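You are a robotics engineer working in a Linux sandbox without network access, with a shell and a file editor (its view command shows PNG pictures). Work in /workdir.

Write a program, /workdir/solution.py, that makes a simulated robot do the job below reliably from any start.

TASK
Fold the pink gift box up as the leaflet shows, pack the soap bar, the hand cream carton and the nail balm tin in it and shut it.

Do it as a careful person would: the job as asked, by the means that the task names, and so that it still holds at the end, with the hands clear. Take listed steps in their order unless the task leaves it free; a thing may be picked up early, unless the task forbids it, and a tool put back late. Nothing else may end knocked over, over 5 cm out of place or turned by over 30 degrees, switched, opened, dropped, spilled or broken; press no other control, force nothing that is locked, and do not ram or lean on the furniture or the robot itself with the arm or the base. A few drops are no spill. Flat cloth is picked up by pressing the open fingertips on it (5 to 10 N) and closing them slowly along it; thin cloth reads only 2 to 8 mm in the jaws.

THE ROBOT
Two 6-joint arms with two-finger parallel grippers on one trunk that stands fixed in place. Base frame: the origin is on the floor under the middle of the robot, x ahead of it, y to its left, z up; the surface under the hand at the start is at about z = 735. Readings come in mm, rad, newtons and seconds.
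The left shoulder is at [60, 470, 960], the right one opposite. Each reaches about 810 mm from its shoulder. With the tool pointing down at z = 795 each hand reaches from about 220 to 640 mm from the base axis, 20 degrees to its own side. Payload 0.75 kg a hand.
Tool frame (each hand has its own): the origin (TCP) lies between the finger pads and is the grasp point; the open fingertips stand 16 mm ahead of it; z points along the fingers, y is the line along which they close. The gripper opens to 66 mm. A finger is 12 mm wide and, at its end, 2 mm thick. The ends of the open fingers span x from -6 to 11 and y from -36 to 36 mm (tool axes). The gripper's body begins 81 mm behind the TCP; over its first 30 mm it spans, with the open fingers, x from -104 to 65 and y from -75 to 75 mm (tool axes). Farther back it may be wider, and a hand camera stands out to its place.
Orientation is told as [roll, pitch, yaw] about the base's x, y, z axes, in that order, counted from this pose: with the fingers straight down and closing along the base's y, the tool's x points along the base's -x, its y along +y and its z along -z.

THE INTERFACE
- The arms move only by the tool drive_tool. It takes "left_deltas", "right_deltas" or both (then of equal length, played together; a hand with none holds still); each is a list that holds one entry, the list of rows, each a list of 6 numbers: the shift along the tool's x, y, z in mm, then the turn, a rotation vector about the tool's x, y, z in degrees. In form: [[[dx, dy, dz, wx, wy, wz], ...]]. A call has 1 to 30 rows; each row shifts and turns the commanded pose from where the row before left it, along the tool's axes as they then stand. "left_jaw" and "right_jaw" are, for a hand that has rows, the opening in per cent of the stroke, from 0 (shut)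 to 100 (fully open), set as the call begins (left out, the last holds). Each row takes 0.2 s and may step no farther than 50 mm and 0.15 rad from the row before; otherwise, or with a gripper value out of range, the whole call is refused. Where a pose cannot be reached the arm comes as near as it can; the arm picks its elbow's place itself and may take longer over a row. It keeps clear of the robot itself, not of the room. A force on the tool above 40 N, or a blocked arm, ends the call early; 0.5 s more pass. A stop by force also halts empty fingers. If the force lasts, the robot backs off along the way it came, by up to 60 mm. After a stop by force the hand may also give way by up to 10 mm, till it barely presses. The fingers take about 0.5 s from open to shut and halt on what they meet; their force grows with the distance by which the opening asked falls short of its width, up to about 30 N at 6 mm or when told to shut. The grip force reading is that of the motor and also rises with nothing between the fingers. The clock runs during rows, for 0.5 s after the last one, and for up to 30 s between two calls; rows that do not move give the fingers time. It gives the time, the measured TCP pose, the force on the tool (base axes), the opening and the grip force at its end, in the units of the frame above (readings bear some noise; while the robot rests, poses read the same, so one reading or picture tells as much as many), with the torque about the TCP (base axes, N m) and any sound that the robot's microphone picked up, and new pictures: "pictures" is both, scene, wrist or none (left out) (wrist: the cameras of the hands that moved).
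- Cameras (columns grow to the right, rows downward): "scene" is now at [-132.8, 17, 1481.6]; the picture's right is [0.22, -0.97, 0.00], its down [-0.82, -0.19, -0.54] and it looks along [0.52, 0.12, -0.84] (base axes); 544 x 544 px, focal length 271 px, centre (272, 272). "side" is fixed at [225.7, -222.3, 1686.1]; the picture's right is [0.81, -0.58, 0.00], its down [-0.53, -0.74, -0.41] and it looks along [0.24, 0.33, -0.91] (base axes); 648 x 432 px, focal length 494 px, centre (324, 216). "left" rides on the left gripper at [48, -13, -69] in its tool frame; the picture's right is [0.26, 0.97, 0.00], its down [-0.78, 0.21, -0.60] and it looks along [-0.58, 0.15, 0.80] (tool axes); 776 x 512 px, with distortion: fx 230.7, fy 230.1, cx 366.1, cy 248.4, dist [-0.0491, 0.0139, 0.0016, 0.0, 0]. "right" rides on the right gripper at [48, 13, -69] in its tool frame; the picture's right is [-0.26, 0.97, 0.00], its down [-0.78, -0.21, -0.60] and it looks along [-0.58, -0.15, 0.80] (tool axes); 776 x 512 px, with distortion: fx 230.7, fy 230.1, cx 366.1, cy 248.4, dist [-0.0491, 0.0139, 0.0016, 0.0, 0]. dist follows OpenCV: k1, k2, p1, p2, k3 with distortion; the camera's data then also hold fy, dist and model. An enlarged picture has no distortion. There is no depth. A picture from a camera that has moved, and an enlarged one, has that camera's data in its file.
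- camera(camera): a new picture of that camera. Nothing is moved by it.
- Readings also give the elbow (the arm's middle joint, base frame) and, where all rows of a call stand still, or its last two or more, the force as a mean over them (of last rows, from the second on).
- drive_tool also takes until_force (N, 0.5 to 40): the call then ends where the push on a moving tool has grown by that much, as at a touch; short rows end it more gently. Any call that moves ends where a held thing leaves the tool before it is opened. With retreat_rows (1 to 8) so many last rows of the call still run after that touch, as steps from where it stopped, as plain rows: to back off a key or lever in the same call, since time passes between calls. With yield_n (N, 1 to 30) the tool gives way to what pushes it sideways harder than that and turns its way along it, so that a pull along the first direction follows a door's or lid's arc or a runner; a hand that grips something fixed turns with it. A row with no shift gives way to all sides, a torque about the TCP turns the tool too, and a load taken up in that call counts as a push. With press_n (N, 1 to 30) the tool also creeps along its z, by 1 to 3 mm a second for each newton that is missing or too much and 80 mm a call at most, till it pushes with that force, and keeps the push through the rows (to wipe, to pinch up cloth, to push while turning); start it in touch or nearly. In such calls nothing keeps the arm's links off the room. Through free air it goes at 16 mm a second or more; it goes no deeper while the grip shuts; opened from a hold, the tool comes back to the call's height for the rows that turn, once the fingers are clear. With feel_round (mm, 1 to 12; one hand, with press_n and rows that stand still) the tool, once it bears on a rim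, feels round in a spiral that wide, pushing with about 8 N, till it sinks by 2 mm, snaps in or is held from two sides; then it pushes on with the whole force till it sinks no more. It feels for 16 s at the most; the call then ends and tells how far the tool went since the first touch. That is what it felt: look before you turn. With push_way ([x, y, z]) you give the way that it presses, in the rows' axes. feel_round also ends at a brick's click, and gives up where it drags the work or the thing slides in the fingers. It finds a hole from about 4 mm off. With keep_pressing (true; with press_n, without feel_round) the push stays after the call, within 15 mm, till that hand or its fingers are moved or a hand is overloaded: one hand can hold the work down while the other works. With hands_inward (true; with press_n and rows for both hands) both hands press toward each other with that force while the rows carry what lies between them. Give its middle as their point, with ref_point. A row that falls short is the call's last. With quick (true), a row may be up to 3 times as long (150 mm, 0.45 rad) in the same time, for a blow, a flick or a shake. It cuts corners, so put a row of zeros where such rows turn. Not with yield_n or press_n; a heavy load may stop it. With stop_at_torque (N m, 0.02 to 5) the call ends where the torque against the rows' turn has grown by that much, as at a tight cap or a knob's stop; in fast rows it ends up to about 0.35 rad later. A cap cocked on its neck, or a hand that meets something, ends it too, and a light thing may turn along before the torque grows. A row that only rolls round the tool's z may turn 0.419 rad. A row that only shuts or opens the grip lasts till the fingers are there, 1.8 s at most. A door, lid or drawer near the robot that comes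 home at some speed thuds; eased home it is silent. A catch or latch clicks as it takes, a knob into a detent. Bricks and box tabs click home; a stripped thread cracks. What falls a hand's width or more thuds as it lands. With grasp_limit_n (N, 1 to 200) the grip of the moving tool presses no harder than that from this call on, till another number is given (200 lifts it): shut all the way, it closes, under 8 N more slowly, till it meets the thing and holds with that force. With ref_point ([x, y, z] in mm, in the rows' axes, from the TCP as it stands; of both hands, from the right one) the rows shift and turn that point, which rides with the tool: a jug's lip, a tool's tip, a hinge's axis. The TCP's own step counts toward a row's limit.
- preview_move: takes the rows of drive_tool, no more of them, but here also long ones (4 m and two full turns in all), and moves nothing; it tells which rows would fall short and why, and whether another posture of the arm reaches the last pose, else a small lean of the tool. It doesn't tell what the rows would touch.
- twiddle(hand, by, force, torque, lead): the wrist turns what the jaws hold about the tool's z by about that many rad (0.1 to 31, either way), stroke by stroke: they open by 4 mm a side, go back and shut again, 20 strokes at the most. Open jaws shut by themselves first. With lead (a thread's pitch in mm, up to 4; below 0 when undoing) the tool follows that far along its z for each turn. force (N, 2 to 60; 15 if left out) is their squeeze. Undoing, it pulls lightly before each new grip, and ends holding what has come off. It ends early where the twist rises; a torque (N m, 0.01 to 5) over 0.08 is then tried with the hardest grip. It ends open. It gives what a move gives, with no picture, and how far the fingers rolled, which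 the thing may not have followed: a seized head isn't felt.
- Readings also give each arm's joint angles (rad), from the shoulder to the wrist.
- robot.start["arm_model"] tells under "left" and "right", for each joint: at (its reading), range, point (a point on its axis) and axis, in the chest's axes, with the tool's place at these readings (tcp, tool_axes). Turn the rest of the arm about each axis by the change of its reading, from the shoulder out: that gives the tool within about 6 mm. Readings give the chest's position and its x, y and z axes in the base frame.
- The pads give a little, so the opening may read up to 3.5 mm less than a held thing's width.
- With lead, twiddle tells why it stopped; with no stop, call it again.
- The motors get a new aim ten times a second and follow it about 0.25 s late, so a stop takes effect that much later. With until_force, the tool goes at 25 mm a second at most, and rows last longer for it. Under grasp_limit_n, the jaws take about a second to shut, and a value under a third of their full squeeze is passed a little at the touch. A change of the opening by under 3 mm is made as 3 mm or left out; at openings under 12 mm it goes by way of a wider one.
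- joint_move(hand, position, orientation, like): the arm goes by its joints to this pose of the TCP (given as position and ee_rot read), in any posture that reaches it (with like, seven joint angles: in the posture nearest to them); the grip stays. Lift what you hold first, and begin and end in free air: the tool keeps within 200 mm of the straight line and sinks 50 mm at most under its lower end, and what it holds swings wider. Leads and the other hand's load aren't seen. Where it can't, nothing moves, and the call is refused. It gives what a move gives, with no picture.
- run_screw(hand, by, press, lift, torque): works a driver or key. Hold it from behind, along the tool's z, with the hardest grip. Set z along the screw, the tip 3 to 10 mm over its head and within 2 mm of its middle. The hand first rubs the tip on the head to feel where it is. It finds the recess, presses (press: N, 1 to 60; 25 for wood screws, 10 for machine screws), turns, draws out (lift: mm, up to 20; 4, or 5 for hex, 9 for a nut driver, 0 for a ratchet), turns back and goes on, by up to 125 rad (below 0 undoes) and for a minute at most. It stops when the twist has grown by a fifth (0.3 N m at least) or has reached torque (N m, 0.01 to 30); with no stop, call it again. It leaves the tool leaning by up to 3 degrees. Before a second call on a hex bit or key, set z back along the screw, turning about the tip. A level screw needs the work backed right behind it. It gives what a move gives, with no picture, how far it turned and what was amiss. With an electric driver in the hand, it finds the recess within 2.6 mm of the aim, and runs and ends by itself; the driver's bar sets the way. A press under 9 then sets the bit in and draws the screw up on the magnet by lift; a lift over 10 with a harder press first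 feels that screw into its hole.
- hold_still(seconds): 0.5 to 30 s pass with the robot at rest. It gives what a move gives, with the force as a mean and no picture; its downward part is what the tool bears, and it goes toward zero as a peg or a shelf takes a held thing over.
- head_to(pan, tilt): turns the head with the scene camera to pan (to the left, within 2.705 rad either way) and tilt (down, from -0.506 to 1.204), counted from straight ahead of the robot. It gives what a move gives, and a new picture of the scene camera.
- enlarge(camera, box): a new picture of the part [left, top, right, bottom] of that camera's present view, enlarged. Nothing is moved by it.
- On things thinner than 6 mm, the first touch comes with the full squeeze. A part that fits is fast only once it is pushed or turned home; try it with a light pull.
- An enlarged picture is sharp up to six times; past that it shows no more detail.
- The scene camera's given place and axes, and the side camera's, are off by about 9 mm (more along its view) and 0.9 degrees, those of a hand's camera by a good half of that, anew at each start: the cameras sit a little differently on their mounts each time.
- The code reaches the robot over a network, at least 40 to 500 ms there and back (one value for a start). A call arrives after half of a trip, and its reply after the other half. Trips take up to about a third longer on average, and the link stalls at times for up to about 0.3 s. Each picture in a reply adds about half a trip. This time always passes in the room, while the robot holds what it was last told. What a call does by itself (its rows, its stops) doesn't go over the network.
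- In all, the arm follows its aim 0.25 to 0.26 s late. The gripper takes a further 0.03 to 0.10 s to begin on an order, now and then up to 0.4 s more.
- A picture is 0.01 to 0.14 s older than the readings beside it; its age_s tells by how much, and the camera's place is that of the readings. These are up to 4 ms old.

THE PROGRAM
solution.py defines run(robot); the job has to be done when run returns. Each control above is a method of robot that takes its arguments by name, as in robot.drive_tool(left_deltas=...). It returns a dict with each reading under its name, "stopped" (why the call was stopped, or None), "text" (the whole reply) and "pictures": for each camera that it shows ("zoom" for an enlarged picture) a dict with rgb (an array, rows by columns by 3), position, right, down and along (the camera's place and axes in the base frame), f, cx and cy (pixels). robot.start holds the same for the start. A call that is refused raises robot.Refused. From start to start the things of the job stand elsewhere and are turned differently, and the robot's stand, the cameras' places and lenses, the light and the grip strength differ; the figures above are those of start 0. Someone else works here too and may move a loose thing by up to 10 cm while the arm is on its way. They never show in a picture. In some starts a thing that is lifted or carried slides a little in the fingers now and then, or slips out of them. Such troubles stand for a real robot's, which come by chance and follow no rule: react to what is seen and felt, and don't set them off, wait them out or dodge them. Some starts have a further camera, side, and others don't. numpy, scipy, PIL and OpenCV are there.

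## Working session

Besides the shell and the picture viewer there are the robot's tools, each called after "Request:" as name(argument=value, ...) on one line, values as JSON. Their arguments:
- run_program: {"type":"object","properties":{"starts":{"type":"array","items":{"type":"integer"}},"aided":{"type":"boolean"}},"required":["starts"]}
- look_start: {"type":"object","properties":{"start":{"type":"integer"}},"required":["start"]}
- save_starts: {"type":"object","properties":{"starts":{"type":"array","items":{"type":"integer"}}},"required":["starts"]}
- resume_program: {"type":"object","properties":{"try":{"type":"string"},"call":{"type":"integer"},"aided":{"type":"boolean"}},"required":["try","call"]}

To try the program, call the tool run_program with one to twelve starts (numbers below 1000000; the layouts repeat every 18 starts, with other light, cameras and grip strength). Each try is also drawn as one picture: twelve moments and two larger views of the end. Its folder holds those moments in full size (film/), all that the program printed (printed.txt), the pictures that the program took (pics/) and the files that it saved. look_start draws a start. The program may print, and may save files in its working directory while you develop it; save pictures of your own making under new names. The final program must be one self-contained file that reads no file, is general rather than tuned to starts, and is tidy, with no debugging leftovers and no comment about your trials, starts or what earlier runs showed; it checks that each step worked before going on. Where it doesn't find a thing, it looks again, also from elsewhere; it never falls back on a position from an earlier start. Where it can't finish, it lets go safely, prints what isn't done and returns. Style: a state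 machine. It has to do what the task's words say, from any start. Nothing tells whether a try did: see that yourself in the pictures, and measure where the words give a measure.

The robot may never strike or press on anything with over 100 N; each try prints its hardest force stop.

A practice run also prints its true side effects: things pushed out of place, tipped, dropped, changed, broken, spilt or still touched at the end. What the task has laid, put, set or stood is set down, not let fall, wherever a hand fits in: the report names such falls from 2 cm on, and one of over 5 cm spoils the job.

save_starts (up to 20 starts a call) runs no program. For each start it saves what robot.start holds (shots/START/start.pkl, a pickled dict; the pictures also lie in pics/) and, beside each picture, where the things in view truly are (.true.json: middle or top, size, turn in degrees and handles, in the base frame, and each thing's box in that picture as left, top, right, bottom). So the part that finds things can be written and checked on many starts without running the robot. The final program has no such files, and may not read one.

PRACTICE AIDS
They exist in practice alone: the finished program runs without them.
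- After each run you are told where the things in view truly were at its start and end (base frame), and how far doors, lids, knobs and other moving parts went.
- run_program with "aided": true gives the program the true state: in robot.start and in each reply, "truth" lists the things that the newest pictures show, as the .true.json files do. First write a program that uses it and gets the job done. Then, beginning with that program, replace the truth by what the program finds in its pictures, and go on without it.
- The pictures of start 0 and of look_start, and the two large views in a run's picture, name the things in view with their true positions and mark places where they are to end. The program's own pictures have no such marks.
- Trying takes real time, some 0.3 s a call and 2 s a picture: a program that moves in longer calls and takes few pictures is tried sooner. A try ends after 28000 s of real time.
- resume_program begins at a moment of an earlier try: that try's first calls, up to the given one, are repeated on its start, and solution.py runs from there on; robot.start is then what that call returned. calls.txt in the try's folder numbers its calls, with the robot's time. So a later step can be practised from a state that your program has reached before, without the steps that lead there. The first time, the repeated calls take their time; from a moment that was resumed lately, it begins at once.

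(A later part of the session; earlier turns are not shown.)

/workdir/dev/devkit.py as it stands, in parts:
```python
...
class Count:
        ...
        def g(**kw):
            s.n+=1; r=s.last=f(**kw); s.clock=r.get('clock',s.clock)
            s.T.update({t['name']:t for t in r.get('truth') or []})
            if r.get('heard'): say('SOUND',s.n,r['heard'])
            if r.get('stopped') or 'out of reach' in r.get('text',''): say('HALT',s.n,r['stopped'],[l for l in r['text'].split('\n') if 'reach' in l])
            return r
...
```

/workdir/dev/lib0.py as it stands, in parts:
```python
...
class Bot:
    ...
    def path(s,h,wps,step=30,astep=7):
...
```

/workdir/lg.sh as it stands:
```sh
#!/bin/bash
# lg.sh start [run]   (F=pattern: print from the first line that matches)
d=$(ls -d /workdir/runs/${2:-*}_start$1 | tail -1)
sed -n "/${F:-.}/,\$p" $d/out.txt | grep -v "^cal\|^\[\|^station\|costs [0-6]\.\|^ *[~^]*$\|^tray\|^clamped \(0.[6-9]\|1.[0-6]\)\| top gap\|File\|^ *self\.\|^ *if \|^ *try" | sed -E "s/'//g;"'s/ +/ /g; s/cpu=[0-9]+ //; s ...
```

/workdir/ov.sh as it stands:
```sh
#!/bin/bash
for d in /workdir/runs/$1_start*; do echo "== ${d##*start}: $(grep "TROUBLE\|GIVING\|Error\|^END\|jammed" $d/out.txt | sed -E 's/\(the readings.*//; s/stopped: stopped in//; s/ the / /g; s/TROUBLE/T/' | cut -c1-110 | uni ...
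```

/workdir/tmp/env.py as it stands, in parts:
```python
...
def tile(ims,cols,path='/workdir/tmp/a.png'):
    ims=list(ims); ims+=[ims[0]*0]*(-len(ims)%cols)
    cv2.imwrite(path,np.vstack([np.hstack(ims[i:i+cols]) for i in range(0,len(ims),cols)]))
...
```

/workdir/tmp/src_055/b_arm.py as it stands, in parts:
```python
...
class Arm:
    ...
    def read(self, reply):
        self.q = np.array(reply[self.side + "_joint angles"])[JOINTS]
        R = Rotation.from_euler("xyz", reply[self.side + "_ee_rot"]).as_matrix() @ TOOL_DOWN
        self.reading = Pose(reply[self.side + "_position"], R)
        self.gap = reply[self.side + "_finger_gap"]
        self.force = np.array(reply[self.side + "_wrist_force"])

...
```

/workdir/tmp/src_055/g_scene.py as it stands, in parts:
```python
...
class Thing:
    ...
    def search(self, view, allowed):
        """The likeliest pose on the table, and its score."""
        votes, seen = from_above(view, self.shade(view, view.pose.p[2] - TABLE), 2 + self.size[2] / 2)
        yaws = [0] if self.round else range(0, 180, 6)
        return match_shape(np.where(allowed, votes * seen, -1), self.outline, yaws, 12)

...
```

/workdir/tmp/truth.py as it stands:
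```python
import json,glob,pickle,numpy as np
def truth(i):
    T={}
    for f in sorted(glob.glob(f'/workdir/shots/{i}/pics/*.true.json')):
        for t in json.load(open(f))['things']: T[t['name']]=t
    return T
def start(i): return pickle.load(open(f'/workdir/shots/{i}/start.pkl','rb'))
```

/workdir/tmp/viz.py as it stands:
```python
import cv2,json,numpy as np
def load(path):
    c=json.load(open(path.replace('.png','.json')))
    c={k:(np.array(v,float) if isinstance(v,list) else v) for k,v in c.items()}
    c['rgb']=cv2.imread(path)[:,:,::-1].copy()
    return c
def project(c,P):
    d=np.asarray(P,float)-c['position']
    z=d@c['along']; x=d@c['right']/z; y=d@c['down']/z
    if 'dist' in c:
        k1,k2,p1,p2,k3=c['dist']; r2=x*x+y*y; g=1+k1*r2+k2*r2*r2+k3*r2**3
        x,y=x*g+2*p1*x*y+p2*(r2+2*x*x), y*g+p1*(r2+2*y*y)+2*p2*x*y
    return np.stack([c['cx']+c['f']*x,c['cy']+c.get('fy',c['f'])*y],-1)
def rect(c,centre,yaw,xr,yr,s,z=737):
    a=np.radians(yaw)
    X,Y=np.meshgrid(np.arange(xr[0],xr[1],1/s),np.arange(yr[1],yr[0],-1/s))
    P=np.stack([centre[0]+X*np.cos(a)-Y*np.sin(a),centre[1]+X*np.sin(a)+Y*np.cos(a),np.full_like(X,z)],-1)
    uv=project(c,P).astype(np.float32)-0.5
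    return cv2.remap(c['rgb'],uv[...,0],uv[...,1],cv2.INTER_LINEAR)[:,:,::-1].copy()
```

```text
truly, parts that move: pink gift box back wall turns from 90 (shut) to 0 (open) degrees: -0 at the start, -4.1 to 90.5 on the way, 87.7 at the end; pink gift box left back ear turns from 90 (shut) to 0 (open) degrees: 0 at the start, -27.7 to 146.6 on the way, 89.5 at the end; pink gift box left side turns from 90 (shut) to 0 (open) degrees: -0 at the start, -0 to 149.2 on the way, 90 at the end; pink gift box lid turns from 90 (shut) to 0 (open) degrees: -0 at the start, -0.3 to 93 on the way, 93 at the end; pink gift box front wall turns from 90 (shut) to 0 (open) degrees: -0 at the start, -0.2 to 90.5 on the way, 89.5 at the end; pink gift box left lid wing turns from 90 (shut) to 0 (open) degrees: 0 at the start, 0 to 159.1 on the way, 94.7 at the end; pink gift box left front ear turns from 90 (shut) to 0 (open) degrees: -0 at the start, -27.7 to 148.5 on the way, 89.6 at the end; pink gift box right back ear turns from 90 (shut) to 0 (open) degrees: 0 at the start, -13.6 to 148.3 on the way, 89.5 at the end

start 40: the program ran to its end; ended at 1188 s after 500 calls; force stops 0; side effects: none; picture: runs/060_start40/film.png
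truly, at the start (base frame, mm): pink gift box middle [326.0, 67.0, 736.0], turned -54.0 degrees; soap bar middle [514.0, -48.0, 750.0], turned -150.0 degrees; pink gift box inside top [327.0, 68.0, 737.0], turned -54.0 degrees; hand cream carton middle [452.0, -125.0, 750.0], turned -68.0 degrees; nail balm tin middle [551.0, -129.0, 749.0], turned -156.0 degrees; pink gift box right front ear middle [321.0, -74.0, 736.0], turned to 0.1 degrees (shut 90.0, open 0.0); gift goods tray middle [500.0, -103.0, 741.0], turned -156.0 degrees; pink gift box right side middle [391.0, -24.0, 736.0], turned to -0.1 degrees (shut 90.0, open 0.0); pink gift box back wall middle [396.0, 117.0, 736.0], turned to -0.0 degrees (shut 90.0, open 0.0); pink gift box left side middle [261.0, 158.0, 736.0], turned to 0.0 degrees (shut 90.0, open 0.0); pink gift box left back ear middle [330.0, 208.0, 736.0], turned to 0.0 degrees (shut 90.0, open 0.0); pink gift box front wall middle [256.0, 17.0, 736.0], turned to -0.0 degrees (shut 90.0, open 0.0); pink gift box right back ear middle [460.0, 26.0, 736.0], turned to 0.0 degrees (shut 90.0, open 0.0); pink gift box left front ear middle [191.0, 108.0, 736.0], turned to 0.0 degrees (shut 90.0, open 0.0); pink gift box lid middle [462.0, 165.0, 736.0], turned to 0.0 degrees (shut 90.0, open 0.0); pink gift box wall top middle [233.0, 1.0, 736.0], turned to 0.0 degrees (shut 90.0, open 0.0)
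truly, at the end (base frame, mm): pink gift box middle [416.0, 97.0, 736.0], turned -57.0 degrees; soap bar middle [511.0, -52.0, 749.0], turned -147.0 degrees; pink gift box inside top [417.0, 98.0, 737.0], turned -57.0 degrees; hand cream carton middle [453.0, -132.0, 749.0], turned -65.0 degrees; nail balm tin middle [552.0, -132.0, 748.0], turned -153.0 degrees; pink gift box left side middle [369.0, 170.0, 762.0], turned to 89.7 degrees (shut 90.0, open 0.0); pink gift box left lid wing middle [505.0, 275.0, 736.0], turned to 0.2 degrees (shut 90.0, open 0.0); pink gift box left back ear middle [434.0, 178.0, 762.0], turned to 86.7 degrees (shut 90.0, open 0.0); gift box leaflet middle [676.0, 381.0, 868.0], turned -59.0 degrees; pink gift box left front ear middle [336.0, 113.0, 762.0], turned to 87.1 degrees (shut 90.0, open 0.0); pink gift box back wall middle [488.0, 143.0, 736.0], turned to -0.0 degrees (shut 90.0, open 0.0); pink gift box lid middle [557.0, 188.0, 736.0], turned to 0.0 degrees (shut 90.0, open 0.0); pink gift box inner wall middle [339.0, 48.0, 796.0], turned to 1.5 degrees (shut 90.0, open 0.0); pink gift box lid flap middle [623.0, 230.0, 736.0], turned to 0.9 degrees (shut 90.0, open 0.0); pink gift box wall top middle [331.0, 43.0, 770.0], turned to 71.1 degrees (shut 90.0, open 0.0); gift goods tray middle [499.0, -108.0, 739.0], turned -153.0 degrees
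truly, parts that move: pink gift box right front ear turns from 90 (shut) to 0 (open) degrees: 0.1 at the start, -12.3 to 148.1 on the way, 88 at the end; pink gift box right side turns from 90 (shut) to 0 (open) degrees: -0.1 at the start, -0.1 to 146.8 on the way, 87.6 at the end; pink gift box back wall turns from 90 (shut) to 0 (open) degrees: -0 at the start, -3.2 to 0.8 on the way, -0 at the end; pink gift box left side turns from 90 (shut) to 0 (open) degrees: 0 at the start, 0 to 150.5 on the way, 89.7 at the end; pink gift box left back ear turns from 90 (shut) to 0 (open) degrees: 0 at the start, -29.7 to 146.8 on the way, 86.7 at the end; pink gift box front wall turns from 90 (shut) to 0 (open) degrees: -0 at the start, -1.5 to 70.7 on the way, 37 at the end; pink gift box right back ear turns from 90 (shut) to 0 (open) degrees: 0 at the start, -12.6 to 147.8 on the way, 87.4 at the end; pink gift box left front ear turns from 90 (shut) to 0 (open) degrees: 0 at the start, -29.8 to 146.5 on the way, 87.1 at the end

start 43: the program ran to its end; ended at 547 s after 232 calls; force stops 0; side effects: none; picture: runs/060_start43/film.png
truly, at the start (base frame, mm): pink gift box middle [329.0, 217.0, 736.0], turned -31.0 degrees; soap bar middle [606.0, 38.0, 749.0], turned 174.0 degrees; pink gift box inside top [330.0, 218.0, 737.0], turned -31.0 degrees; hand cream carton middle [510.0, 13.0, 749.0], turned -104.0 degrees; nail balm tin middle [587.0, -50.0, 748.0], turned 168.0 degrees; pink gift box right side middle [426.0, 160.0, 736.0], turned to -0.0 degrees (shut 90.0, open 0.0); pink gift box back wall middle [373.0, 291.0, 736.0], turned to -0.0 degrees (shut 90.0, open 0.0); pink gift box front wall middle [285.0, 144.0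, 736.0], turned to -0.0 degrees (shut 90.0, open 0.0); pink gift box right back ear middle [469.0, 234.0, 736.0], turned to 0.0 degrees (shut 90.0, open 0.0); pink gift box right front ear middle [381.0, 86.0, 736.0], turned to -0.0 degrees (shut 90.0, open 0.0); pink gift box wall top middle [271.0, 119.0, 736.0], turned to -0.0 degrees (shut 90.0, open 0.0); pink gift box left side middle [233.0, 275.0, 736.0], turned to -0.0 degrees (shut 90.0, open 0.0); pink gift box inner wall middle [257.0, 95.0, 736.0], turned to -0.0 degrees (shut 90.0, open 0.0); pink gift box lid middle [415.0, 362.0, 736.0], turned to -0.0 degrees (shut 90.0, open 0.0); pink gift box left back ear middle [276.0, 347.0, 736.0], turned to 0.0 degrees (shut 90.0, open 0.0); pink gift box right lid wing middle [504.0, 313.0, 736.0], turned to 0.0 degrees (shut 90.0, open 0.0)
truly, at the end (base frame, mm): pink gift box middle [288.0, 235.0, 736.0], turned -26.0 degrees; soap bar middle [606.0, 38.0, 749.0], turned 174.0 degrees; pink gift box inside top [289.0, 236.0, 737.0], turned -26.0 degrees; hand cream carton middle [510.0, 13.0, 749.0], turned -104.0 degrees; nail balm tin middle [587.0, -50.0, 748.0], turned 168.0 degrees; pink gift box lid middle [361.0, 386.0, 736.0], turned to -0.0 degrees (shut 90.0, open 0.0); pink gift box left lid wing middle [271.0, 434.0, 736.0], turned to 0.0 degrees (shut 90.0, open 0.0); pink gift box lid flap middle [395.0, 456.0, 736.0], turned to 0.0 degrees (shut 90.0, open 0.0); pink gift box back wall middle [325.0, 312.0, 736.0], turned to 0.0 degrees (shut 90.0, open 0.0); pink gift box left back ear middle [225.0, 360.0, 736.0], turned to 0.0 degrees (shut 90.0, open 0.0); pink gift box right lid wing middle [454.0, 345.0, 736.0], turned to 1.2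 degrees (shut 90.0, open 0.0); pink gift box right back ear middle [419.0, 266.0, 754.0], turned to 0.0 degrees (shut 90.0, open 0.0); pink gift box left side middle [187.0, 284.0, 736.0], turned to 0.0 degrees (shut 90.0, open 0.0); pink gift box right side middle [382.0, 190.0, 754.0], turned to 44.6 degrees (shut 90.0, open 0.0); pink gift box front wall middle [251.0, 158.0, 736.0], turned to 0.0 degrees (shut 90.0, open 0.0); pink gift box left front ear middle [150.0, 206.0, 736.0], turned to 0.1 degrees (shut 90.0, open 0.0)
truly, parts that move: pink gift box right side turns from 90 (shut) to 0 (open) degrees: -0 at the start, -0 to 81.2 on the way, 44.6 at the end; pink gift box back wall turns from 90 (shut) to 0 (open) degrees: -0 at the start, -0 to 1.7 on the way, 0 at the end; pink gift box front wall turns from 90 (shut) to 0 (open) degrees: -0 at the start, -0 to 0.1 on the way, 0 at the end; pink gift box right back ear turns from 90 (shut) to 0 (open) degrees: 0 at the start, 0 to 0 on the way, 0 at the end; pink gift box right front ear turns from 90 (shut) to 0 (open) degrees: -0 at the start, -0 to -0 on the way, 0 at the end; pink gift box wall top turns from 90 (shut) to 0 (open) degrees: -0 at the start, -0 to -0 on the way, -0 at the end; pink gift box left side turns from 90 (shut) to 0 (open) degrees: -0 at the start, -0 to 0.1 on the way, 0 at the end; pink gift box inner wall turns from 90 (shut) to 0 (open) degrees: -0 at the start, -0 to -0 on the way, -0 at the end

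start 44: the program ran to its end; ended at 414 s after 193 calls; force stops 0; side effects: none; picture: runs/060_start44/film.png
truly, at the start (base frame, mm): pink gift box middle [326.0, 227.0, 736.0], turned -55.0 degrees; soap bar middle [534.0, 81.0, 750.0], turned -170.0 degrees; pink gift box inside top [327.0, 228.0, 737.0], turned -55.0 degrees; hand cream carton middle [449.0, 29.0, 750.0], turned -88.0 degrees; nail balm tin middle [540.0, -9.0, 749.0], turned -176.0 degrees; pink gift box back wall middle [397.0, 276.0, 736.0], turned to 0.0 degrees (shut 90.0, open 0.0); pink gift box front wall middle [256.0, 179.0, 736.0], turned to 0.0 degrees (shut 90.0, open 0.0); pink gift box left side middle [263.0, 320.0, 736.0], turned to 0.0 degrees (shut 90.0, open 0.0); pink gift box right front ear middle [319.0, 86.0, 736.0], turned to 0.0 degrees (shut 90.0, open 0.0); pink gift box right side middle [390.0, 135.0, 736.0], turned to -0.1 degrees (shut 90.0, open 0.0); pink gift box left back ear middle [333.0, 368.0, 736.0], turned to 0.0 degrees (shut 90.0, open 0.0); pink gift box wall top middle [233.0, 163.0, 736.0], turned to -0.0 degrees (shut 90.0, open 0.0); pink gift box right back ear middle [460.0, 184.0, 736.0], turned to 0.0 degrees (shut 90.0, open 0.0); pink gift box lid middle [464.0, 323.0, 736.0], turned to 0.0 degrees (shut 90.0, open 0.0); pink gift box left front ear middle [192.0, 270.0, 736.0], turned to -0.0 degrees (shut 90.0, open 0.0); pink gift box inner wall middle [210.0, 147.0, 736.0], turned to -0.0 degrees (shut 90.0, open 0.0)
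truly, at the end (base frame, mm): pink gift box middle [321.0, 237.0, 736.0], turned -57.0 degrees; soap bar middle [529.0, 86.0, 750.0], turned -170.0 degrees; pink gift box inside top [322.0, 237.0, 737.0], turned -57.0 degrees; hand cream carton middle [445.0, 34.0, 750.0], turned -88.0 degrees; nail balm tin middle [535.0, -3.0, 749.0], turned -176.0 degrees; pink gift box left back ear middle [331.0, 377.0, 736.0], turned to 0.1 degrees (shut 90.0, open 0.0); pink gift box left lid wing middle [408.0, 416.0, 736.0], turned to 0.0 degrees (shut 90.0, open 0.0); pink gift box left side middle [260.0, 330.0, 736.0], turned to 0.0 degrees (shut 90.0, open 0.0); pink gift box back wall middle [393.0, 284.0, 736.0], turned to -0.0 degrees (shut 90.0, open 0.0); pink gift box lid middle [461.0, 329.0, 736.0], turned to 0.0 degrees (shut 90.0, open 0.0); pink gift box left front ear middle [188.0, 282.0, 736.0], turned to 0.0 degrees (shut 90.0, open 0.0); gift box leaflet middle [583.0, 523.0, 868.0], turned -39.0 degrees; pink gift box lid flap middle [526.0, 372.0, 736.0], turned to 0.0 degrees (shut 90.0, open 0.0); pink gift box front wall middle [250.0, 190.0, 736.0], turned to 0.0 degrees (shut 90.0, open 0.0); pink gift box right lid wing middle [520.0, 246.0, 736.0], turned to 0.0 degrees (shut 90.0, open 0.0); pink gift box right back ear middle [454.0, 190.0, 736.0], turned to 0.1 degrees (shut 90.0, open 0.0)
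truly, parts that move: pink gift box back wall turns from 90 (shut) to 0 (open) degrees: 0 at the start, 0 to 0 on the way, -0 at the end; pink gift box front wall turns from 90 (shut) to 0 (open) degrees: 0 at the start, 0 to 0 on the way, 0 at the end; pink gift box left side turns from 90 (shut) to 0 (open) degrees: 0 at the start, 0 to 0 on the way, 0 at the end; pink gift box right front ear turns from 90 (shut) to 0 (open) degrees: 0 at the start, 0 to 0.1 on the way, 0.1 at the end; pink gift box right side turns from 90 (shut) to 0 (open) degrees: -0.1 at the start, -0.1 to -0 on the way, -0 at the end; pink gift box left back ear turns from 90 (shut) to 0 (open) degrees: 0 at the start, 0 to 0.1 on the way, 0.1 at the end; pink gift box wall top turns from 90 (shut) to 0 (open) degrees: -0 at the start, -0 to -0 on the way, 0 at the end; pink gift box right back ear turns from 90 (shut) to 0 (open) degrees: 0 at the start, 0 to 0.1 on the way, 0.1 at the end
```

```bash
cd /workdir; ./ov.sh 060 | cut -c1-330; for s in 49 43 44; do echo == $s; W=170 ./lg.sh $s 060 | grep -v "^ *hand\|picks\|scene\|search\|costs" | head -16; done
```

```text
== 36: END 822 1856.4 120.4;
== 37: T 876 right hand has lost its load;T 1013 no hand can shut lid;GIVING UP in shut_lid;
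== 39: T 761 hand cream carton is no longer where it was;END 878 2013.8 117.5;
== 40: T 492 front wall isn't between jaws;    if s.tally.count(s.what)>(12 if 'move box'==s.what else 4 if isinstance(plans[0].move,Fold) else 2): raise;RuntimeError: too many tries;
== 43:     if s.tally.count(s.what)>(12 if 'move box'==s.what else 4 if isinstance(plans[0].move,Fold) else 2): raise;RuntimeError: too many tries;
== 44:     if s.tally.count(s.what)>(12 if 'move box'==s.what else 4 if isinstance(plans[0].move,Fold) else 2): raise;RuntimeError: too many tries;
== 46: END 822 2085.3 118.3;
== 49:     if s.tally.count(s.what)>(12 if 'move box'==s.what else 4 if isinstance(plans[0].move,Fold) else 2): raise;RuntimeError: too many tries;
== 51: T 109 left hand was  row 1 (left hand): force on tool passed its limit at 45 N ;T 449 front wall isn't between jaws;    if s.tally.count(s.what)>(12 if 'move box'==s.what else 4 if isinstance(plans[0].move,Fold) else 2): raise;RuntimeError: too many tries;
== 52: T 240 left hand was  row 1 (left hand): force on tool passed its limit at 48 N ;END 980 2430.4 185.1;
== 56:     if s.tally.count(s.what)>(12 if 'move box'==s.what else 4 if isinstance(plans[0].move,Fold) else 2): raise;RuntimeError: too many tries;
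== 60: END 903 2229.5 134.3;
== 49
 -> [-0 -0.1 -0] 0.79 |
 51 fold right left 1.7 {0 -12 -1} [110 -5 5] [0 -0.2]
level -0.9 0.5
strokes(10.4) 61.9/64.2 57.3/45.2  -> [-5 0.8 -1.3] 0.76 |
 85 fold right left 1.6 {0 -12 -1} [110 -5 5] [0 -0.2]
level -0.5 0.4
strokes(6.6) 58.1/60.0 54.0/43.7 46.3/31.5  -> [-1.6 -0.1 -0.5] 0.76 |
 129 fold right left 1.6 {0 -12 -1} [110 -5 5] [0 -0.2]
level -0.7 0.4
strokes(10.3) 61.8/64.2 57.1/42.2  -> [-1.5 -0.3 -0.4] 0.78 |
 164 fold right left 1.6 {0 -12 -1} [110 -5 5] [0 -0.2]
level -1.1 0.6
strokes(8.8) 60.2/61.9 55.9/57.8 50.5/41.8 48.5/35.0  -> [-5.2 5.7 -1.5] 0.83 rig=53 |
Traceback most recent call last:
 statetrouble=stateNone
RuntimeError: too many tries
== 43
 -> [0.3 0.3 -0] 0.96 |
 50 fold right left 2.4 {0 24 1} [109 4 6] [0 0.4]
level -0.7 0.7
strokes(8.1) 59.6/54.6 55.4/39.8  -> [-10.6 -0.2 -0.3] 0.96 |
 86 fold right left 2.4 {0 24 1} [110 4 6] [0 0.4]
level -1.7 0.2
strokes(6.1) 57.6/57.4 53.6/45.9 45.9/47.9 45.9/45.4 45.9/31.6  -> [-12.5 -0.2 0.8] 0.97 rig=10 |
 137 fold right left 2.4 {0 24 1} [109 4 6] [0 0.4]
strokes(7.7) 57.6/57.7 52.5/49.6 47.8/49.3 47.4/49.3 47.4/49.0 47.4/47.3  -> [-11.7 -2.8 3.3] 0.97 rig=17 |rig=-3
 188 fold right left 2.4 {0 24 1} [108 4 6] [0 0.4]
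strokes(9.4) 57.3/58.2 51.8/49.0 49.2/39.5 HALT 212 stopped in row 6 left hand: held thing left tool
strokes(9.4) 49.2/36.4 HALT 221 stopped in row 4 left hand: held thing left tool
 -> [-9.7 -1.5 1] 0.98 rig=45 |
Traceback most recent call last:
 statetrouble=stateNone
RuntimeError: too many tries
== 44
 -> [-0 0.3 -0] 0.92 |
 50 fold right left 4.5 {30 -24 -1} [109 -34 6] [0 -0.4]
level -0.3 0.5
strokes(8.5) 60.0/61.4 55.7/42.8  -> [-3 1.1 -0.5] 0.92 |
 87 fold right left 3.9 {30 -24 -1} [110 -34 6] [0 -0.4]
level -0.1 0.6
strokes(8.4) 59.8/61.8 55.3/40.4  -> [-2 -0.1 -0.3] 0.91 |
 123 fold right left 3.5 {30 -24 -1} [110 -34 6] [0 -0.4]
level -0.7 0.2
strokes(8.7) 60.0/61.8 55.4/41.1  -> [-3.7 -0.2 -0.1] 0.92 |
 157 fold right left 3.3 {30 -24 -1} [110 -34 6] [0 -0.4]
level -0.7 0.5
strokes(8.3) 59.6/61.0 55.2/40.4  -> [-2 0.2 -0.3] 0.93 |
Traceback most recent call last:
 statetrouble=stateNone
RuntimeError: too many tries
```

```bash
cd /workdir && cat > tmp/strokes.py <<'E'
import re,sys,glob,collections
T=collections.defaultdict(list)
for r in sys.argv[1:]:
  for f in sorted(glob.glob(f'/workdir/runs/{r}_start*/out.txt')):
    s=re.search(r'start(\d+)',f).group(1); cur=None
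    for l in open(f):
        m=re.search(r"cpu=\d+ fold the (.*) (left|right) [\d.]+ \{'along': (-?\d+), 'pitch': (-?\d+), 'flip': (-?\d)",l)
        if m: cur=[(m[1],m[2]),f'{s}:p{m[4]}',[]]
        elif cur and l.startswith('level'): cur[1]+=' L'+'/'.join(l.split()[1:])
        elif cur and l.startswith('stroke'): v=l.split(); cur[2].append('%.0f'%(float(v[4])-float(v[3])))
        elif cur and '-> moved' in l:
            a=re.search(r'\] [\d.]+ ([^|]*)',l)[1]; a=re.findall(r'(?:lef|rig|lw|rw|fla)=(\d+)',a)
            if cur[2]: T[cur[0]].append(cur[1]+' '+','.join(cur[2])+' >'+''.join(a))
            cur=None
for k in sorted(T): print(*k,'|',' | '.join(T[k]))
E
python3 tmp/strokes.py 060
```

```text
flap left | 36:p0 L-1.7/0.3 1,2,3,-15 >49 | 37:p0 L-1.3/0.6 1,5,5,-4,-10,-11 >31 | 37:p0 3,-16 >47 | 39:p0 L-1.3/0.2 2,-16 >4 | 39:p0 L-1.7/0.2 1,0,-4,-10,-15 >43 | 46:p0 L-1.7/0.5 1,2,-13 >54 | 52:p0 L-1.5/0.3 1,-16 > | 52:p0 L-1.7/0.2 2,-4,-8,-9,-10,-10 >36 | 52:p0 -16 >48 | 56:p0 L-1.7/0.5 0,-15 > | 56:p0 L-1.7/0.4 1,-15 > | 56:p0 L-1.7/0.4 1,-16 > | 56:p0 L-1.7/0.4 1,2,-16 >48 | 60:p0 L-1.7/0.4 0,5,6,2,-16 >49
left left | 36:p0 L-1.7/0.4 -0,4,6,5,2,-16 >51 | 37:p0 L-1.7/0.7 -1,-17 > | 37:p0 L-1.7/0.5 1,-4,1,2,2,1 >22 | 37:p0 2,0,-16 >47 | 39:p0 L-1.7/0.2 1,4,5,2,-16 >50 | 40:p0 L-1.5/0.6 2,5,6,3,-16 >49 | 51:p12 L-1.1/0.8 -2,-15 > | 51:p12 L-1.7/0.4 -2,0,2 >32 | 51:p12 1,-15 >49 | 52:p12 L-1.3/0.4 -4,-1,1,-0,-16 >48 | 56:p0 L-1.7/0.6 0,-17 > | 56:p0 L-1.7/0.4 1,-16 > | 56:p0 L-1.7/0.3 1,2,4,-16 >50 | 60:p0 L-1.5/0.6 2,-15 > | 60:p0 L-1.7/0.3 1,3,4,3,-15 >54
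left right | 46:p-12 L-1.1/0.3 -2,3,6,-2,-7,-6 >42
left wing left | 36:p0 L-1.5/0.4 0,2,3,-9,-13 >56 | 37:p-12 L-1.7/0.3 1,0,1,-15 >49 | 39:p-12 L-1.5/0.2 0,2,2,-14 >53 | 46:p-24 L-1.7/0.3 2,2,-16 >54 | 52:p0 L-1.5/0.3 0,2,3,-10,-15 >55 | 56:p0 L-1.7/0.4 2,3,-8,-16 >57 | 60:p-12 L-1.7/0.3 2,3,3,-16 >56
right left | 40:p-12 L-0.7/0.8 1,2,4,0,-2,-4 >32 | 40:p-12 0,-14 >46 | 43:p24 L-0.7/0.7 -5,-16 > | 43:p24 L-1.7/0.2 -0,-8,2,-0,-14 >10 | 43:p24 0,-3,2,2,2,-0 >17 | 43:p24 1,-3,-10,-13 >45 | 44:p-24 L-0.3/0.5 1,-13 > | 44:p-24 L-0.1/0.6 2,-15 > | 44:p-24 L-0.7/0.2 2,-14 > | 44:p-24 L-0.7/0.5 1,-15 > | 49:p-12 L-0.9/0.5 2,-12 > | 49:p-12 L-0.5/0.4 2,-10,-15 > | 49:p-12 L-0.7/0.4 2,-15 > | 49:p-12 L-1.1/0.6 2,2,-9,-14 >53 | 51:p-24 L-0.3/0.3 1,4,4,-2,-9,-11 >53 | 52:p-12 L-0.9/0.8 0,2,-1,-3,-4,-4 >25 | 52:p-12 -2,-13 >36 | 52:p-12 -14 >48
right right | 36:p24 L-0.9/0.6 0,-15 > | 36:p24 L-1.1/0.3 0,3,4,3,-17 >53 | 37:p24 L-1.3/0.2 1,2,2,-15 >49 | 39:p12 L-1.1/0.3 -0,-15 > | 39:p12 L-1.1/0.3 -0,3,4,-3,-16 >46 | 46:p0 L-0.9/0.4 1,5,6,5,-15 >53 | 56:p12 L-1.7/0.2 2,4,5,-16 >51 | 60:p12 L-1.1/0.6 1,-16 > | 60:p12 L-1.1/0.6 2,6,7,4,-15 >54
right wing left | 36:p-24 L-1.7/0.3 2,2,0,-7,-13 >47 | 37:p-12 L-0.5/0.4 -0,2,-3,-6,-10,-10 > | 39:p-12 L-0.7/0.3 2,6,3,-9,-11,-14 >46 | 46:p-24 L0.1/0.7 1,2,1,-10,-10,-10 >54 | 52:p-12 L-0.9/0.4 2,-12,-6,-7,-7,-8 >42 | 56:p-12 L-0.5/0.2 2,8,8,-8,-12 >53 | 60:p24 L-0.9/0.2 0,1,1,-10,-11,-8 >57
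```

```bash
cd /workdir && for a in "51 106 109" "52 237 240"; do set -- $a; grep -B3 "^HALT $3" runs/060_start$1/out.txt | cut -c1-100; awk -v a=$2 -v b=$3 '$1+0>=a && $1+0<=b {printf "%s:%s ",$1,$2}' runs/060_start$1/calls.txt; echo; done; for s in 40 51; do echo == $s; F="raise the front" W=150 ./lg.sh $s 060 | grep -v "^ *hand\|picks\|scene\|search\|costs\|hover\|held thing\|Trace\|state\|Runt" | head -24; done
```

```text
stroke 9.2 1.7 60.5 58.3
stroke 9.2 19.7 55.9 56.2
stroke 9.2 31.1 50.5 52.4
HALT 109 stopped in row 1 (left hand): the force on the tool passed its limit at 45 N (the readings 
106:213.8 107:219.8 108:225.1 109:226.0 
stroke 10.9 31.6 52.0 53.3
stroke 10.9 34 50.6 50.2
stroke 10.9 34 50.6 34.1
HALT 240 stopped in row 1 (left hand): the force on the tool passed its limit at 48 N (the readings 
237:547.6 238:552.5 239:558.1 240:559.1 
== 40
 379 move box right 0.2 [88 0 37] [-0.1 0.3]
 -> [-0.9 -1.3 -0.5] 0.92 |
 389 raise front wall left 2.8 [-92 0 36] [0.1 -0.8]
 -> [0.7 -0.3 0.3] 0.85 fro=36 |
 402 bend front walls top left 2.3 {1} [-20 -133 49] [0 0]
 402 pin right 6.8 [74 1 58] [-0.9 0]
 bent gap 9.4 F [-2.9 -0.1 3.7]
 -> [-0.6 0.8 0.1] 0.87 rim=43 |lfe=3
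 433 roll front wall in right 0.6 [40 -139 56] [-0.3 0]
 433 pin left 0.0 [-65 90 6] [0 0]
 433 pin left 1.1 [-70 -56 60] [0.2 -0.1]
 pinched gap 8.5 F [0.6 1 10.3]
 -> [-4.6 25.5 2.1] 0.91 rim=65 |
 470 roll front wall in right 3.1 [15 -122 63] [-0.5 0]
 470 pin left 0.0 [-65 90 6] [0 0]
 470 pin left 0.6 [-70 -56 60] [0.2 -0.1]
 pinched gap 20.2 F [4.4 -8.3 16.6]
TROUBLE 492 front wall isnt between jaws
 -> [-1.1 10 0.7] 0.89 fro=38 rim=74 lfe=93 |lfe=6
== 51
 368 raise front wall left 2.9 [90 0 36] [-0.1 -0.8]
 -> [-0 -3.2 0.8] 0.89 fro=36 |
 380 move box left 0.1 [91 0 36] [-0.1 0]
 -> [-1.3 -1.4 0.4] 0.83 |
 392 bend front walls top left 1.9 {-1} [0 -133 49] [0 0]
 392 pin right 5.5 [75 7 59] [-0.7 0]
 bent gap 7.6 F [-1.2 -1.7 0.8]
 -> [-2.4 10.7 0.4] 0.87 fro=31 rim=42 |
 423 roll front wall in left 0.1 [-40 -147 45] [0 0]
 423 pin right 5.4 [75 7 59] [-0.7 0]
 423 pin right 3.0 [70 -56 60] [-0.6 0]
 pinched gap 0.0 F [0.5 2.3 -1.9]
TROUBLE 449 front wall isnt between jaws
 -> [14.3 31.4 -9.8] 0.14 rbe=80 | err [0.9 -45.5 6.5] fro=52 rim=47 lef=5 lfe=3 rig=11 rfe=9 rbe=-8
 -> [0.4 -0.2 0.1] 0.88 fro=39 rim=43 lef=85 rig=80 rfe=84 |
 459 roll front wall in left 0.0 [-40 -134 59] [0 0]
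 459 pin right 5.9 [75 7 57] [-0.6 0]
 459 pin right 3.5 [70 -56 60] [-0.6 0]
 pinched gap 0.0 F [0.8 3.2 -1.3]
TROUBLE 485 front wall isnt between jaws
 -> [2.4 25.8 -9.7] 0.29 fro=82 inn=38 rig=74 rfe=116 | err [-1.7 -51.7 -0.4] fro=44 rim=47 inn=37 lfe=4 rfe=42
 -> [0.1 0 0.1] 0.87 fro=39 rim=43 lef=84 rig=77 rfe=77 | err [1.1 -1 -0.4] 
 495 move box left 0.8 [-90 0 37] [0.1 0.2]
 495 pin right 0.2 [316 165 9] [0 0]
```

```bash
cd /workdir && F="^ *8[67][0-9] t=" W=130 ./lg.sh 37 060 | grep -v "picks\|search\|costs\|hover\|held thing\|Trace\|state\|Runt\|gripped\|seated" | head -42; for s in 36 39 46 52 60; do echo "== $s"; grep "^ *\(ready\|in\|off\) " runs/060_start$s/out.txt | sed -E 's/ +/ /g;s/ lw=.* rw=[0-9]+//'; done
```

```text
 868 pack nail balm tin right 0.2 [50 2 11] [-0.1 0]
 hand nail 0.56 moved [1.3 -1.2 0] err [3.3 -0 0] 0 0
TROUBLE 876 right hand has lost its load
 -> [-0 0 -0] 0.82 | err [1.9 2.2 0.4] 
 scene hand 0.79 in box [9.3 2.7 88.6] err [3.3 0.1 -0.5] 0.4 0
 scene soap 0.62 in box [-41.3 6.3 -0.9] err [2.5 0.4 -0.5] -0.1 0
 scene nail 1.00 err [1.7 1.4 0] 0 0
 884 pack nail balm tin right 0.2 [50 2 11] [-0.1 0]
 hand nail 0.63 0.01 moved [0.9 -0.9 0] err [2.7 0.5 11] 24.9 0
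 hand nail 0.62 in box [56.5 -1.5 -179.6] moved [-1.1 -0.4 0] err [1.8 1.3 -0.6] 0 10
 -> [0 -0 0] 0.83 | err [2 2.1 0.4] 
 scene hand 0.78 in box [9.3 2.6 88.7] err [3.2 0 -0.5] 0.6 0
 scene soap 0.66 in box [-41.2 6.4 -1] err [2.6 0.3 -0.5] -0.2 0
 scene nail 0.81 in box [52.6 3.6 -180] err [3.3 0.3 -0.5] 0 0
 907 move box left 0.0 [-86 0 37] [0 0]
 -> [3.6 -2.3 -0.5] 0.87 | err [1.4 1.6 0.3] 
 scene hand 0.79 in box [9.7 3 88.8] err [3.9 0.1 -0.5] 0.4 0
 scene soap 0.76 in box [-41.7 5.8 -1.1] err [2.1 1 -0.5] -0.4 0
 scene nail 0.71 in box [53 4 -177.3] err [3.6 0.6 -0.5] 0 0
 921 shut lid left 0.8 [0 221 67] [0 -0.3]
 921 pin right 1.8 [74 -29 54] [-0.5 0.3]
 921 tuck flap in right 0.4 [0 -90 68] [0 0.3]
 upright gap 0.0 F [-0.9 -0.9 16.3]
 ajar bac=90 lid=43 fla=68 lw=95 rw=97 [-1 -2.1 -0] [74.3 -26.6 50.2]
 ready bac=77 lid=38 fla=68 lw=94 rw=97 [-47.5 -46.1 -28.7] [0 -90.5 66.8]
 in bac=73 lid=38 fla=87 lw=94 rw=106 [-53.3 -45.7 -27.8] [1.5 -52.4 60.2]
 off bac=76 lid=34 fla=68 lw=94 rw=97 [-54.6 -55.7 -23] [0.1 -95.6 83.8]
 -> [-10.3 24.2 -12.8] 0.23 bac=92 lid=92 fla=91 | err [9.9 95.3 9.9] bac=45 lid=66 fla=23 rw=3
 -> [-0 -6 -0.3] 0.80 bac=43 lid=28 fla=69 | err [0.8 1.6 0.4] bac=-3
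 scene hand 0.67 in box [9.8 3.3 88.4] err [2.5 0.4 -0.5] 0.8 0
 scene soap 0.74 in box [-40.1 7.2 -0.6] err [2.3 -0.2 -0.5] 0.7 0
 scene nail 0.70 in box [54.3 5.5 -176.6] err [2.1 0.4 -0.5] 0 0
 964 move box left 1.0 [-86 0 37] [0 0]
 -> [2.7 -3.2 -0.5] 0.84 bac=48 lid=24 | err [1.4 3 0.3] lbe=3
 scene hand 0.85 in box [9.1 2.5 88.5] err [3.9 0.3 -0.5] 0.2 0
 scene soap 0.80 in box [-42.5 5.3 -1.3] err [1.9 0.4 -0.5] 0.4 0
 scene nail 0.66 in box [52.9 4 -174] err [3.2 0.8 -0.5] 0 0
 977 shut lid left 0.8 [0 132 91] [0 -0.5]
 977 pin right 2.0 [75 -35 59] [-0.6 0.4]
 977 tuck flap in right 2.1 [20 -86 67] [0 0.4]
 upright gap 0.0 F [0.5 -3 18.8]
 ajar bac=30 lid=119 fla=68 lw=152 rw=132 [-1.1 -2.5 -0.1] [74.5 -33.6 55.1]
== 36
 ready bac=90 lid=61 fla=70 [-2.8 -3.5 0.3] [ 1.9 -85.9 68.6]
 in bac=90 lid=59 fla=109 [-1.9 -4.7 0.1] [ 1.9 -56.4 59.2]
 off bac=89 lid=78 fla=98 [-1. -5.2 0.4] [ 1.3 -96.2 85.9]
== 39
 ready bac=90 lid=56 fla=67 [-1.4 -4.6 -0.8] [ 24.2 -92.6 70.7]
 in bac=90 lid=56 fla=110 [-1.1 -4.5 -1.2] [ 18.7 -55.3 58.3]
 off bac=88 lid=77 fla=97 [-1.1 -4.5 -0.5] [ 19.6 -96.2 82.3]
== 46
 ready bac=90 lid=58 fla=68 [-4.2 -8.2 -3.4] [ -0.6 -89.4 68.3]
 in bac=90 lid=56 fla=112 [-4. -8.2 -3.2] [ 2.1 -54.8 57.8]
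 off bac=90 lid=77 fla=98 [-2.7 -6. -1.1] [ 1.2 -96.3 83.6]
== 52
 ready bac=90 lid=60 fla=68 [-1.5 -3.2 0.6] [ 0.7 -91.4 64.6]
 in bac=90 lid=59 fla=108 [-1.4 -3.2 0.6] [ -0.4 -54.7 57.9]
 off bac=90 lid=78 fla=98 [-0.7 -3.2 0.2] [ 1.7 -96.7 83.3]
== 60
 ready bac=90 lid=56 fla=68 [-0.9 -3.3 -0.2] [ 19.3 -89.1 68.3]
 in bac=90 lid=55 fla=98 [-0.7 -3.2 -0.3] [ 22. -58. 56.2]
 off bac=90 lid=74 fla=100 [-0.9 -3.1 0.1] [ 21.6 -95.7 83. ]
```

```bash
cd /workdir && python3 - <<'E'
import sys,glob; sys.path.insert(0,'/workdir/tmp')
from env import *
fs=sorted(glob.glob('/workdir/runs/060_start37/snap_*'))[:2]+sorted(glob.glob('/workdir/runs/060_start39/snap_*'))[:1]
tile([cv2.resize(cv2.imread(f)[40:-40,40:-40],(400,400),interpolation=cv2.INTER_AREA) for f in fs],3)
E
for s in 36 39 46 52 60; do grep -A1 "shut the lid [lr]" runs/060_start$s/out.txt | sed -E 's/ +/ /g;s/t=.*cpu=[0-9]+//' | tr '\n' ' '; grep "^ *ajar" runs/060_start$s/out.txt| sed -E 's/ +/ /g'; done
```

```text
 789  shut the lid left 1.4 {} [ 0 214 66] [ 0. -0.3]  789  hold the box down right 1.8 {} [ 75 -29 59] [-0.6 0.4]  ajar bac=90 lid=60 fla=70 lw=98 rw=109 [-1.8 -1.4 0.3] [ 74.2 -27.5 53.2]
 842  shut the lid left 0.9 {} [ 0 217 73] [ 0. -0.3]  842  hold the box down right 1.7 {} [ 75 -29 55] [-0.7 0. ]  ajar bac=90 lid=56 fla=67 lw=95 rw=99 [-1. -1.5 0. ] [ 74. -28.2 50.3]
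 785  shut the lid left 0.9 {} [ 0 219 70] [ 0. -0.3]  785  hold the box down right 1.7 {} [ 75 -29 55] [-0.7 0. ]  ajar bac=90 lid=57 fla=68 lw=97 rw=101 [-0.6 -1.2 0.3] [ 75.5 -27.5 50.4]
 944  shut the lid left 0.8 {} [ 0 219 71] [ 0. -0.3]  944  hold the box down right 1.9 {} [ 75 -29 59] [-0.6 0.4]  ajar bac=90 lid=59 fla=68 lw=96 rw=109 [-1.2 -2. 0.3] [ 74.2 -28.3 53.7]
 865  shut the lid left 0.8 {} [ 0 222 65] [ 0. -0.3]  865  hold the box down right 1.7 {} [ 75 -41 59] [-0.7 0. ]  ajar bac=90 lid=55 fla=68 lw=96 rw=100 [-1.1 -1.7 0.3] [ 75.2 -37.9 54.3]
```

View /workdir/tmp/a.png

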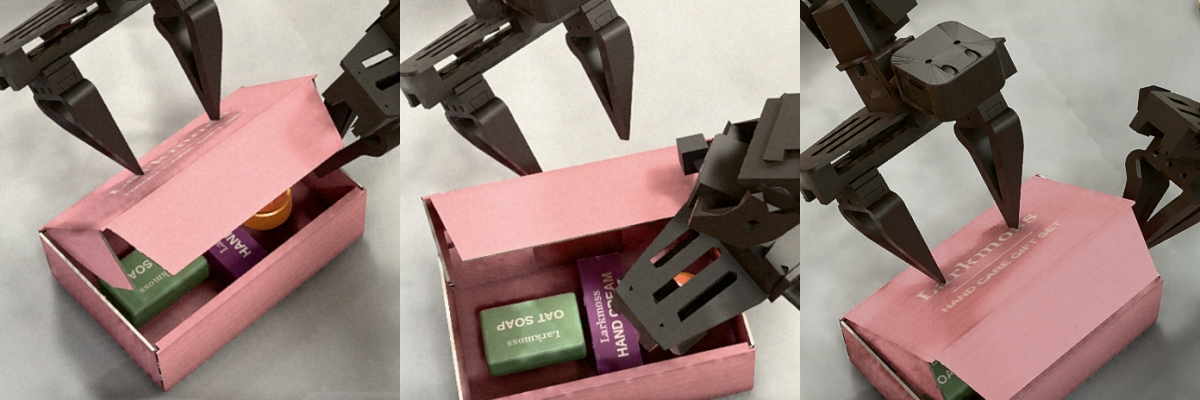

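```bash
cd /workdir && cat > tmp/rolls.py <<'E'
import re,sys,glob
for r in sys.argv[1:]:
  for f in sorted(glob.glob(f'/workdir/runs/{r}_start*/out.txt')):
    s=re.search(r'start(\d+)',f).group(1); L=open(f).read().split('\n')
    for i,l in enumerate(L):
        if re.search(r'cpu=\d+ roll the',l):
            c=lambda l:re.sub(r'\s+',' ',re.sub(r'.* (l|r)(?:eft|ight) [\d.]+ \{\}',r'\1',l)).replace('[ ','[').replace(' ]',']').replace('. ',' ').replace('.]',']')
            j=next(k for k in range(i,len(L)) if '-> moved' in L[k]); seg=' '.join(L[i:j]); g=re.search(r'pinched gap (\S+)',seg)
            print(s,c(l),'pin',c(L[i+1]),'gap',g and g[1],'OK' if 'click' in seg else 'FAIL',c(re.search(r'\[.*?\]',L[j])[0]))
E
python3 tmp/rolls.py 054 060
```

```text
23 r [40 -140 55] [-0.3 0] pin l [-65 90 6] [0 0] gap 6.2 OK [-1.6 -1.2 0]
28 r [40 -129 60] [0 0] pin l [-65 90 6] [0 0] gap 5.9 OK [-0.4 -2.1 -0.4]
29 r [40 -127 61] [0 0] pin l [-70 84 7] [-0.1 -0.2] gap 6.2 OK [2.6 -1 0.5]
32 l [-40 -131 61] [0 0] pin r [65 90 6] [0 0] gap 5.9 OK [0.2 0.2 0.3]
35 r [40 -128 58] [0 0] pin l [-70 84 7] [-0.1 -0.2] gap 5.9 OK [-1.5 -2.5 -0.4]
38 r [40 -130 62] [-0.3 0] pin l [-65 90 6] [0 0] gap 5.9 OK [0.2 -0.3 0.3]
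42 r [40 -128 60] [0 0] pin l [-65 90 6] [0 0] gap 6.0 OK [0.8 0.6 -0]
45 r [40 -130 60] [0 0] pin l [-65 90 6] [0 0] gap 6.1 OK [0.1 0.2 0.1]
48 r [40 -137 49] [0 0] pin l [-66 80 8] [-0.1 -0.2] gap None FAIL [8.7 0.5 1]
48 r [40 -100 72] [0 0] pin l [-66 80 8] [-0.1 -0.2] gap 6.0 OK [0.3 0.7 -0.1]
36 r [40 -132 60] [-0.3 0] pin l [-65 90 6] [0 0] gap 6.1 OK [3.4 1.1 0]
37 r [40 -131 58] [0 0] pin l [-65 90 6] [0 0] gap 6.0 OK [-0.7 -0.9 -0.8]
39 r [40 -134 59] [-0.3 0] pin l [-65 90 6] [0 0] gap 6.0 OK [3.3 1.9 0.2]
40 r [40 -139 56] [-0.3 0] pin l [-65 90 6] [0 0] gap 8.5 FAIL [-4.6 25.5 2.1]
40 r [15 -122 63] [-0.5 0] pin l [-65 90 6] [0 0] gap 20.2 FAIL [-1.1 10 0.7]
46 r [40 -138 57] [-0.3 0] pin l [-65 90 6] [0 0] gap 6.0 OK [-1.5 -0.6 -0.3]
51 l [-40 -147 45] [0 0] pin r [75 7 59] [-0.7 0] gap 0.0 FAIL [14.3 31.4 -9.8]
51 l [-40 -134 59] [0 0] pin r [75 7 57] [-0.6 0] gap 0.0 FAIL [2.4 25.8 -9.7]
52 r [40 -137 58] [-0.3 0] pin l [-65 90 6] [0 0] gap 6.2 FAIL [5.4 0.7 -0.8]
52 r [40 -58 12] [-0.3 0] pin l [-30 90 6] [0 0] gap 6.2 OK [-0.6 1.3 0]
56 r [40 -140 56] [-0.3 0] pin l [-65 90 6] [0 0] gap 6.0 OK [1.8 2.9 0.5]
60 r [40 -133 60] [0 0] pin l [-65 90 6] [0 0] gap 6.1 OK [-0.3 -0.1 0]
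```

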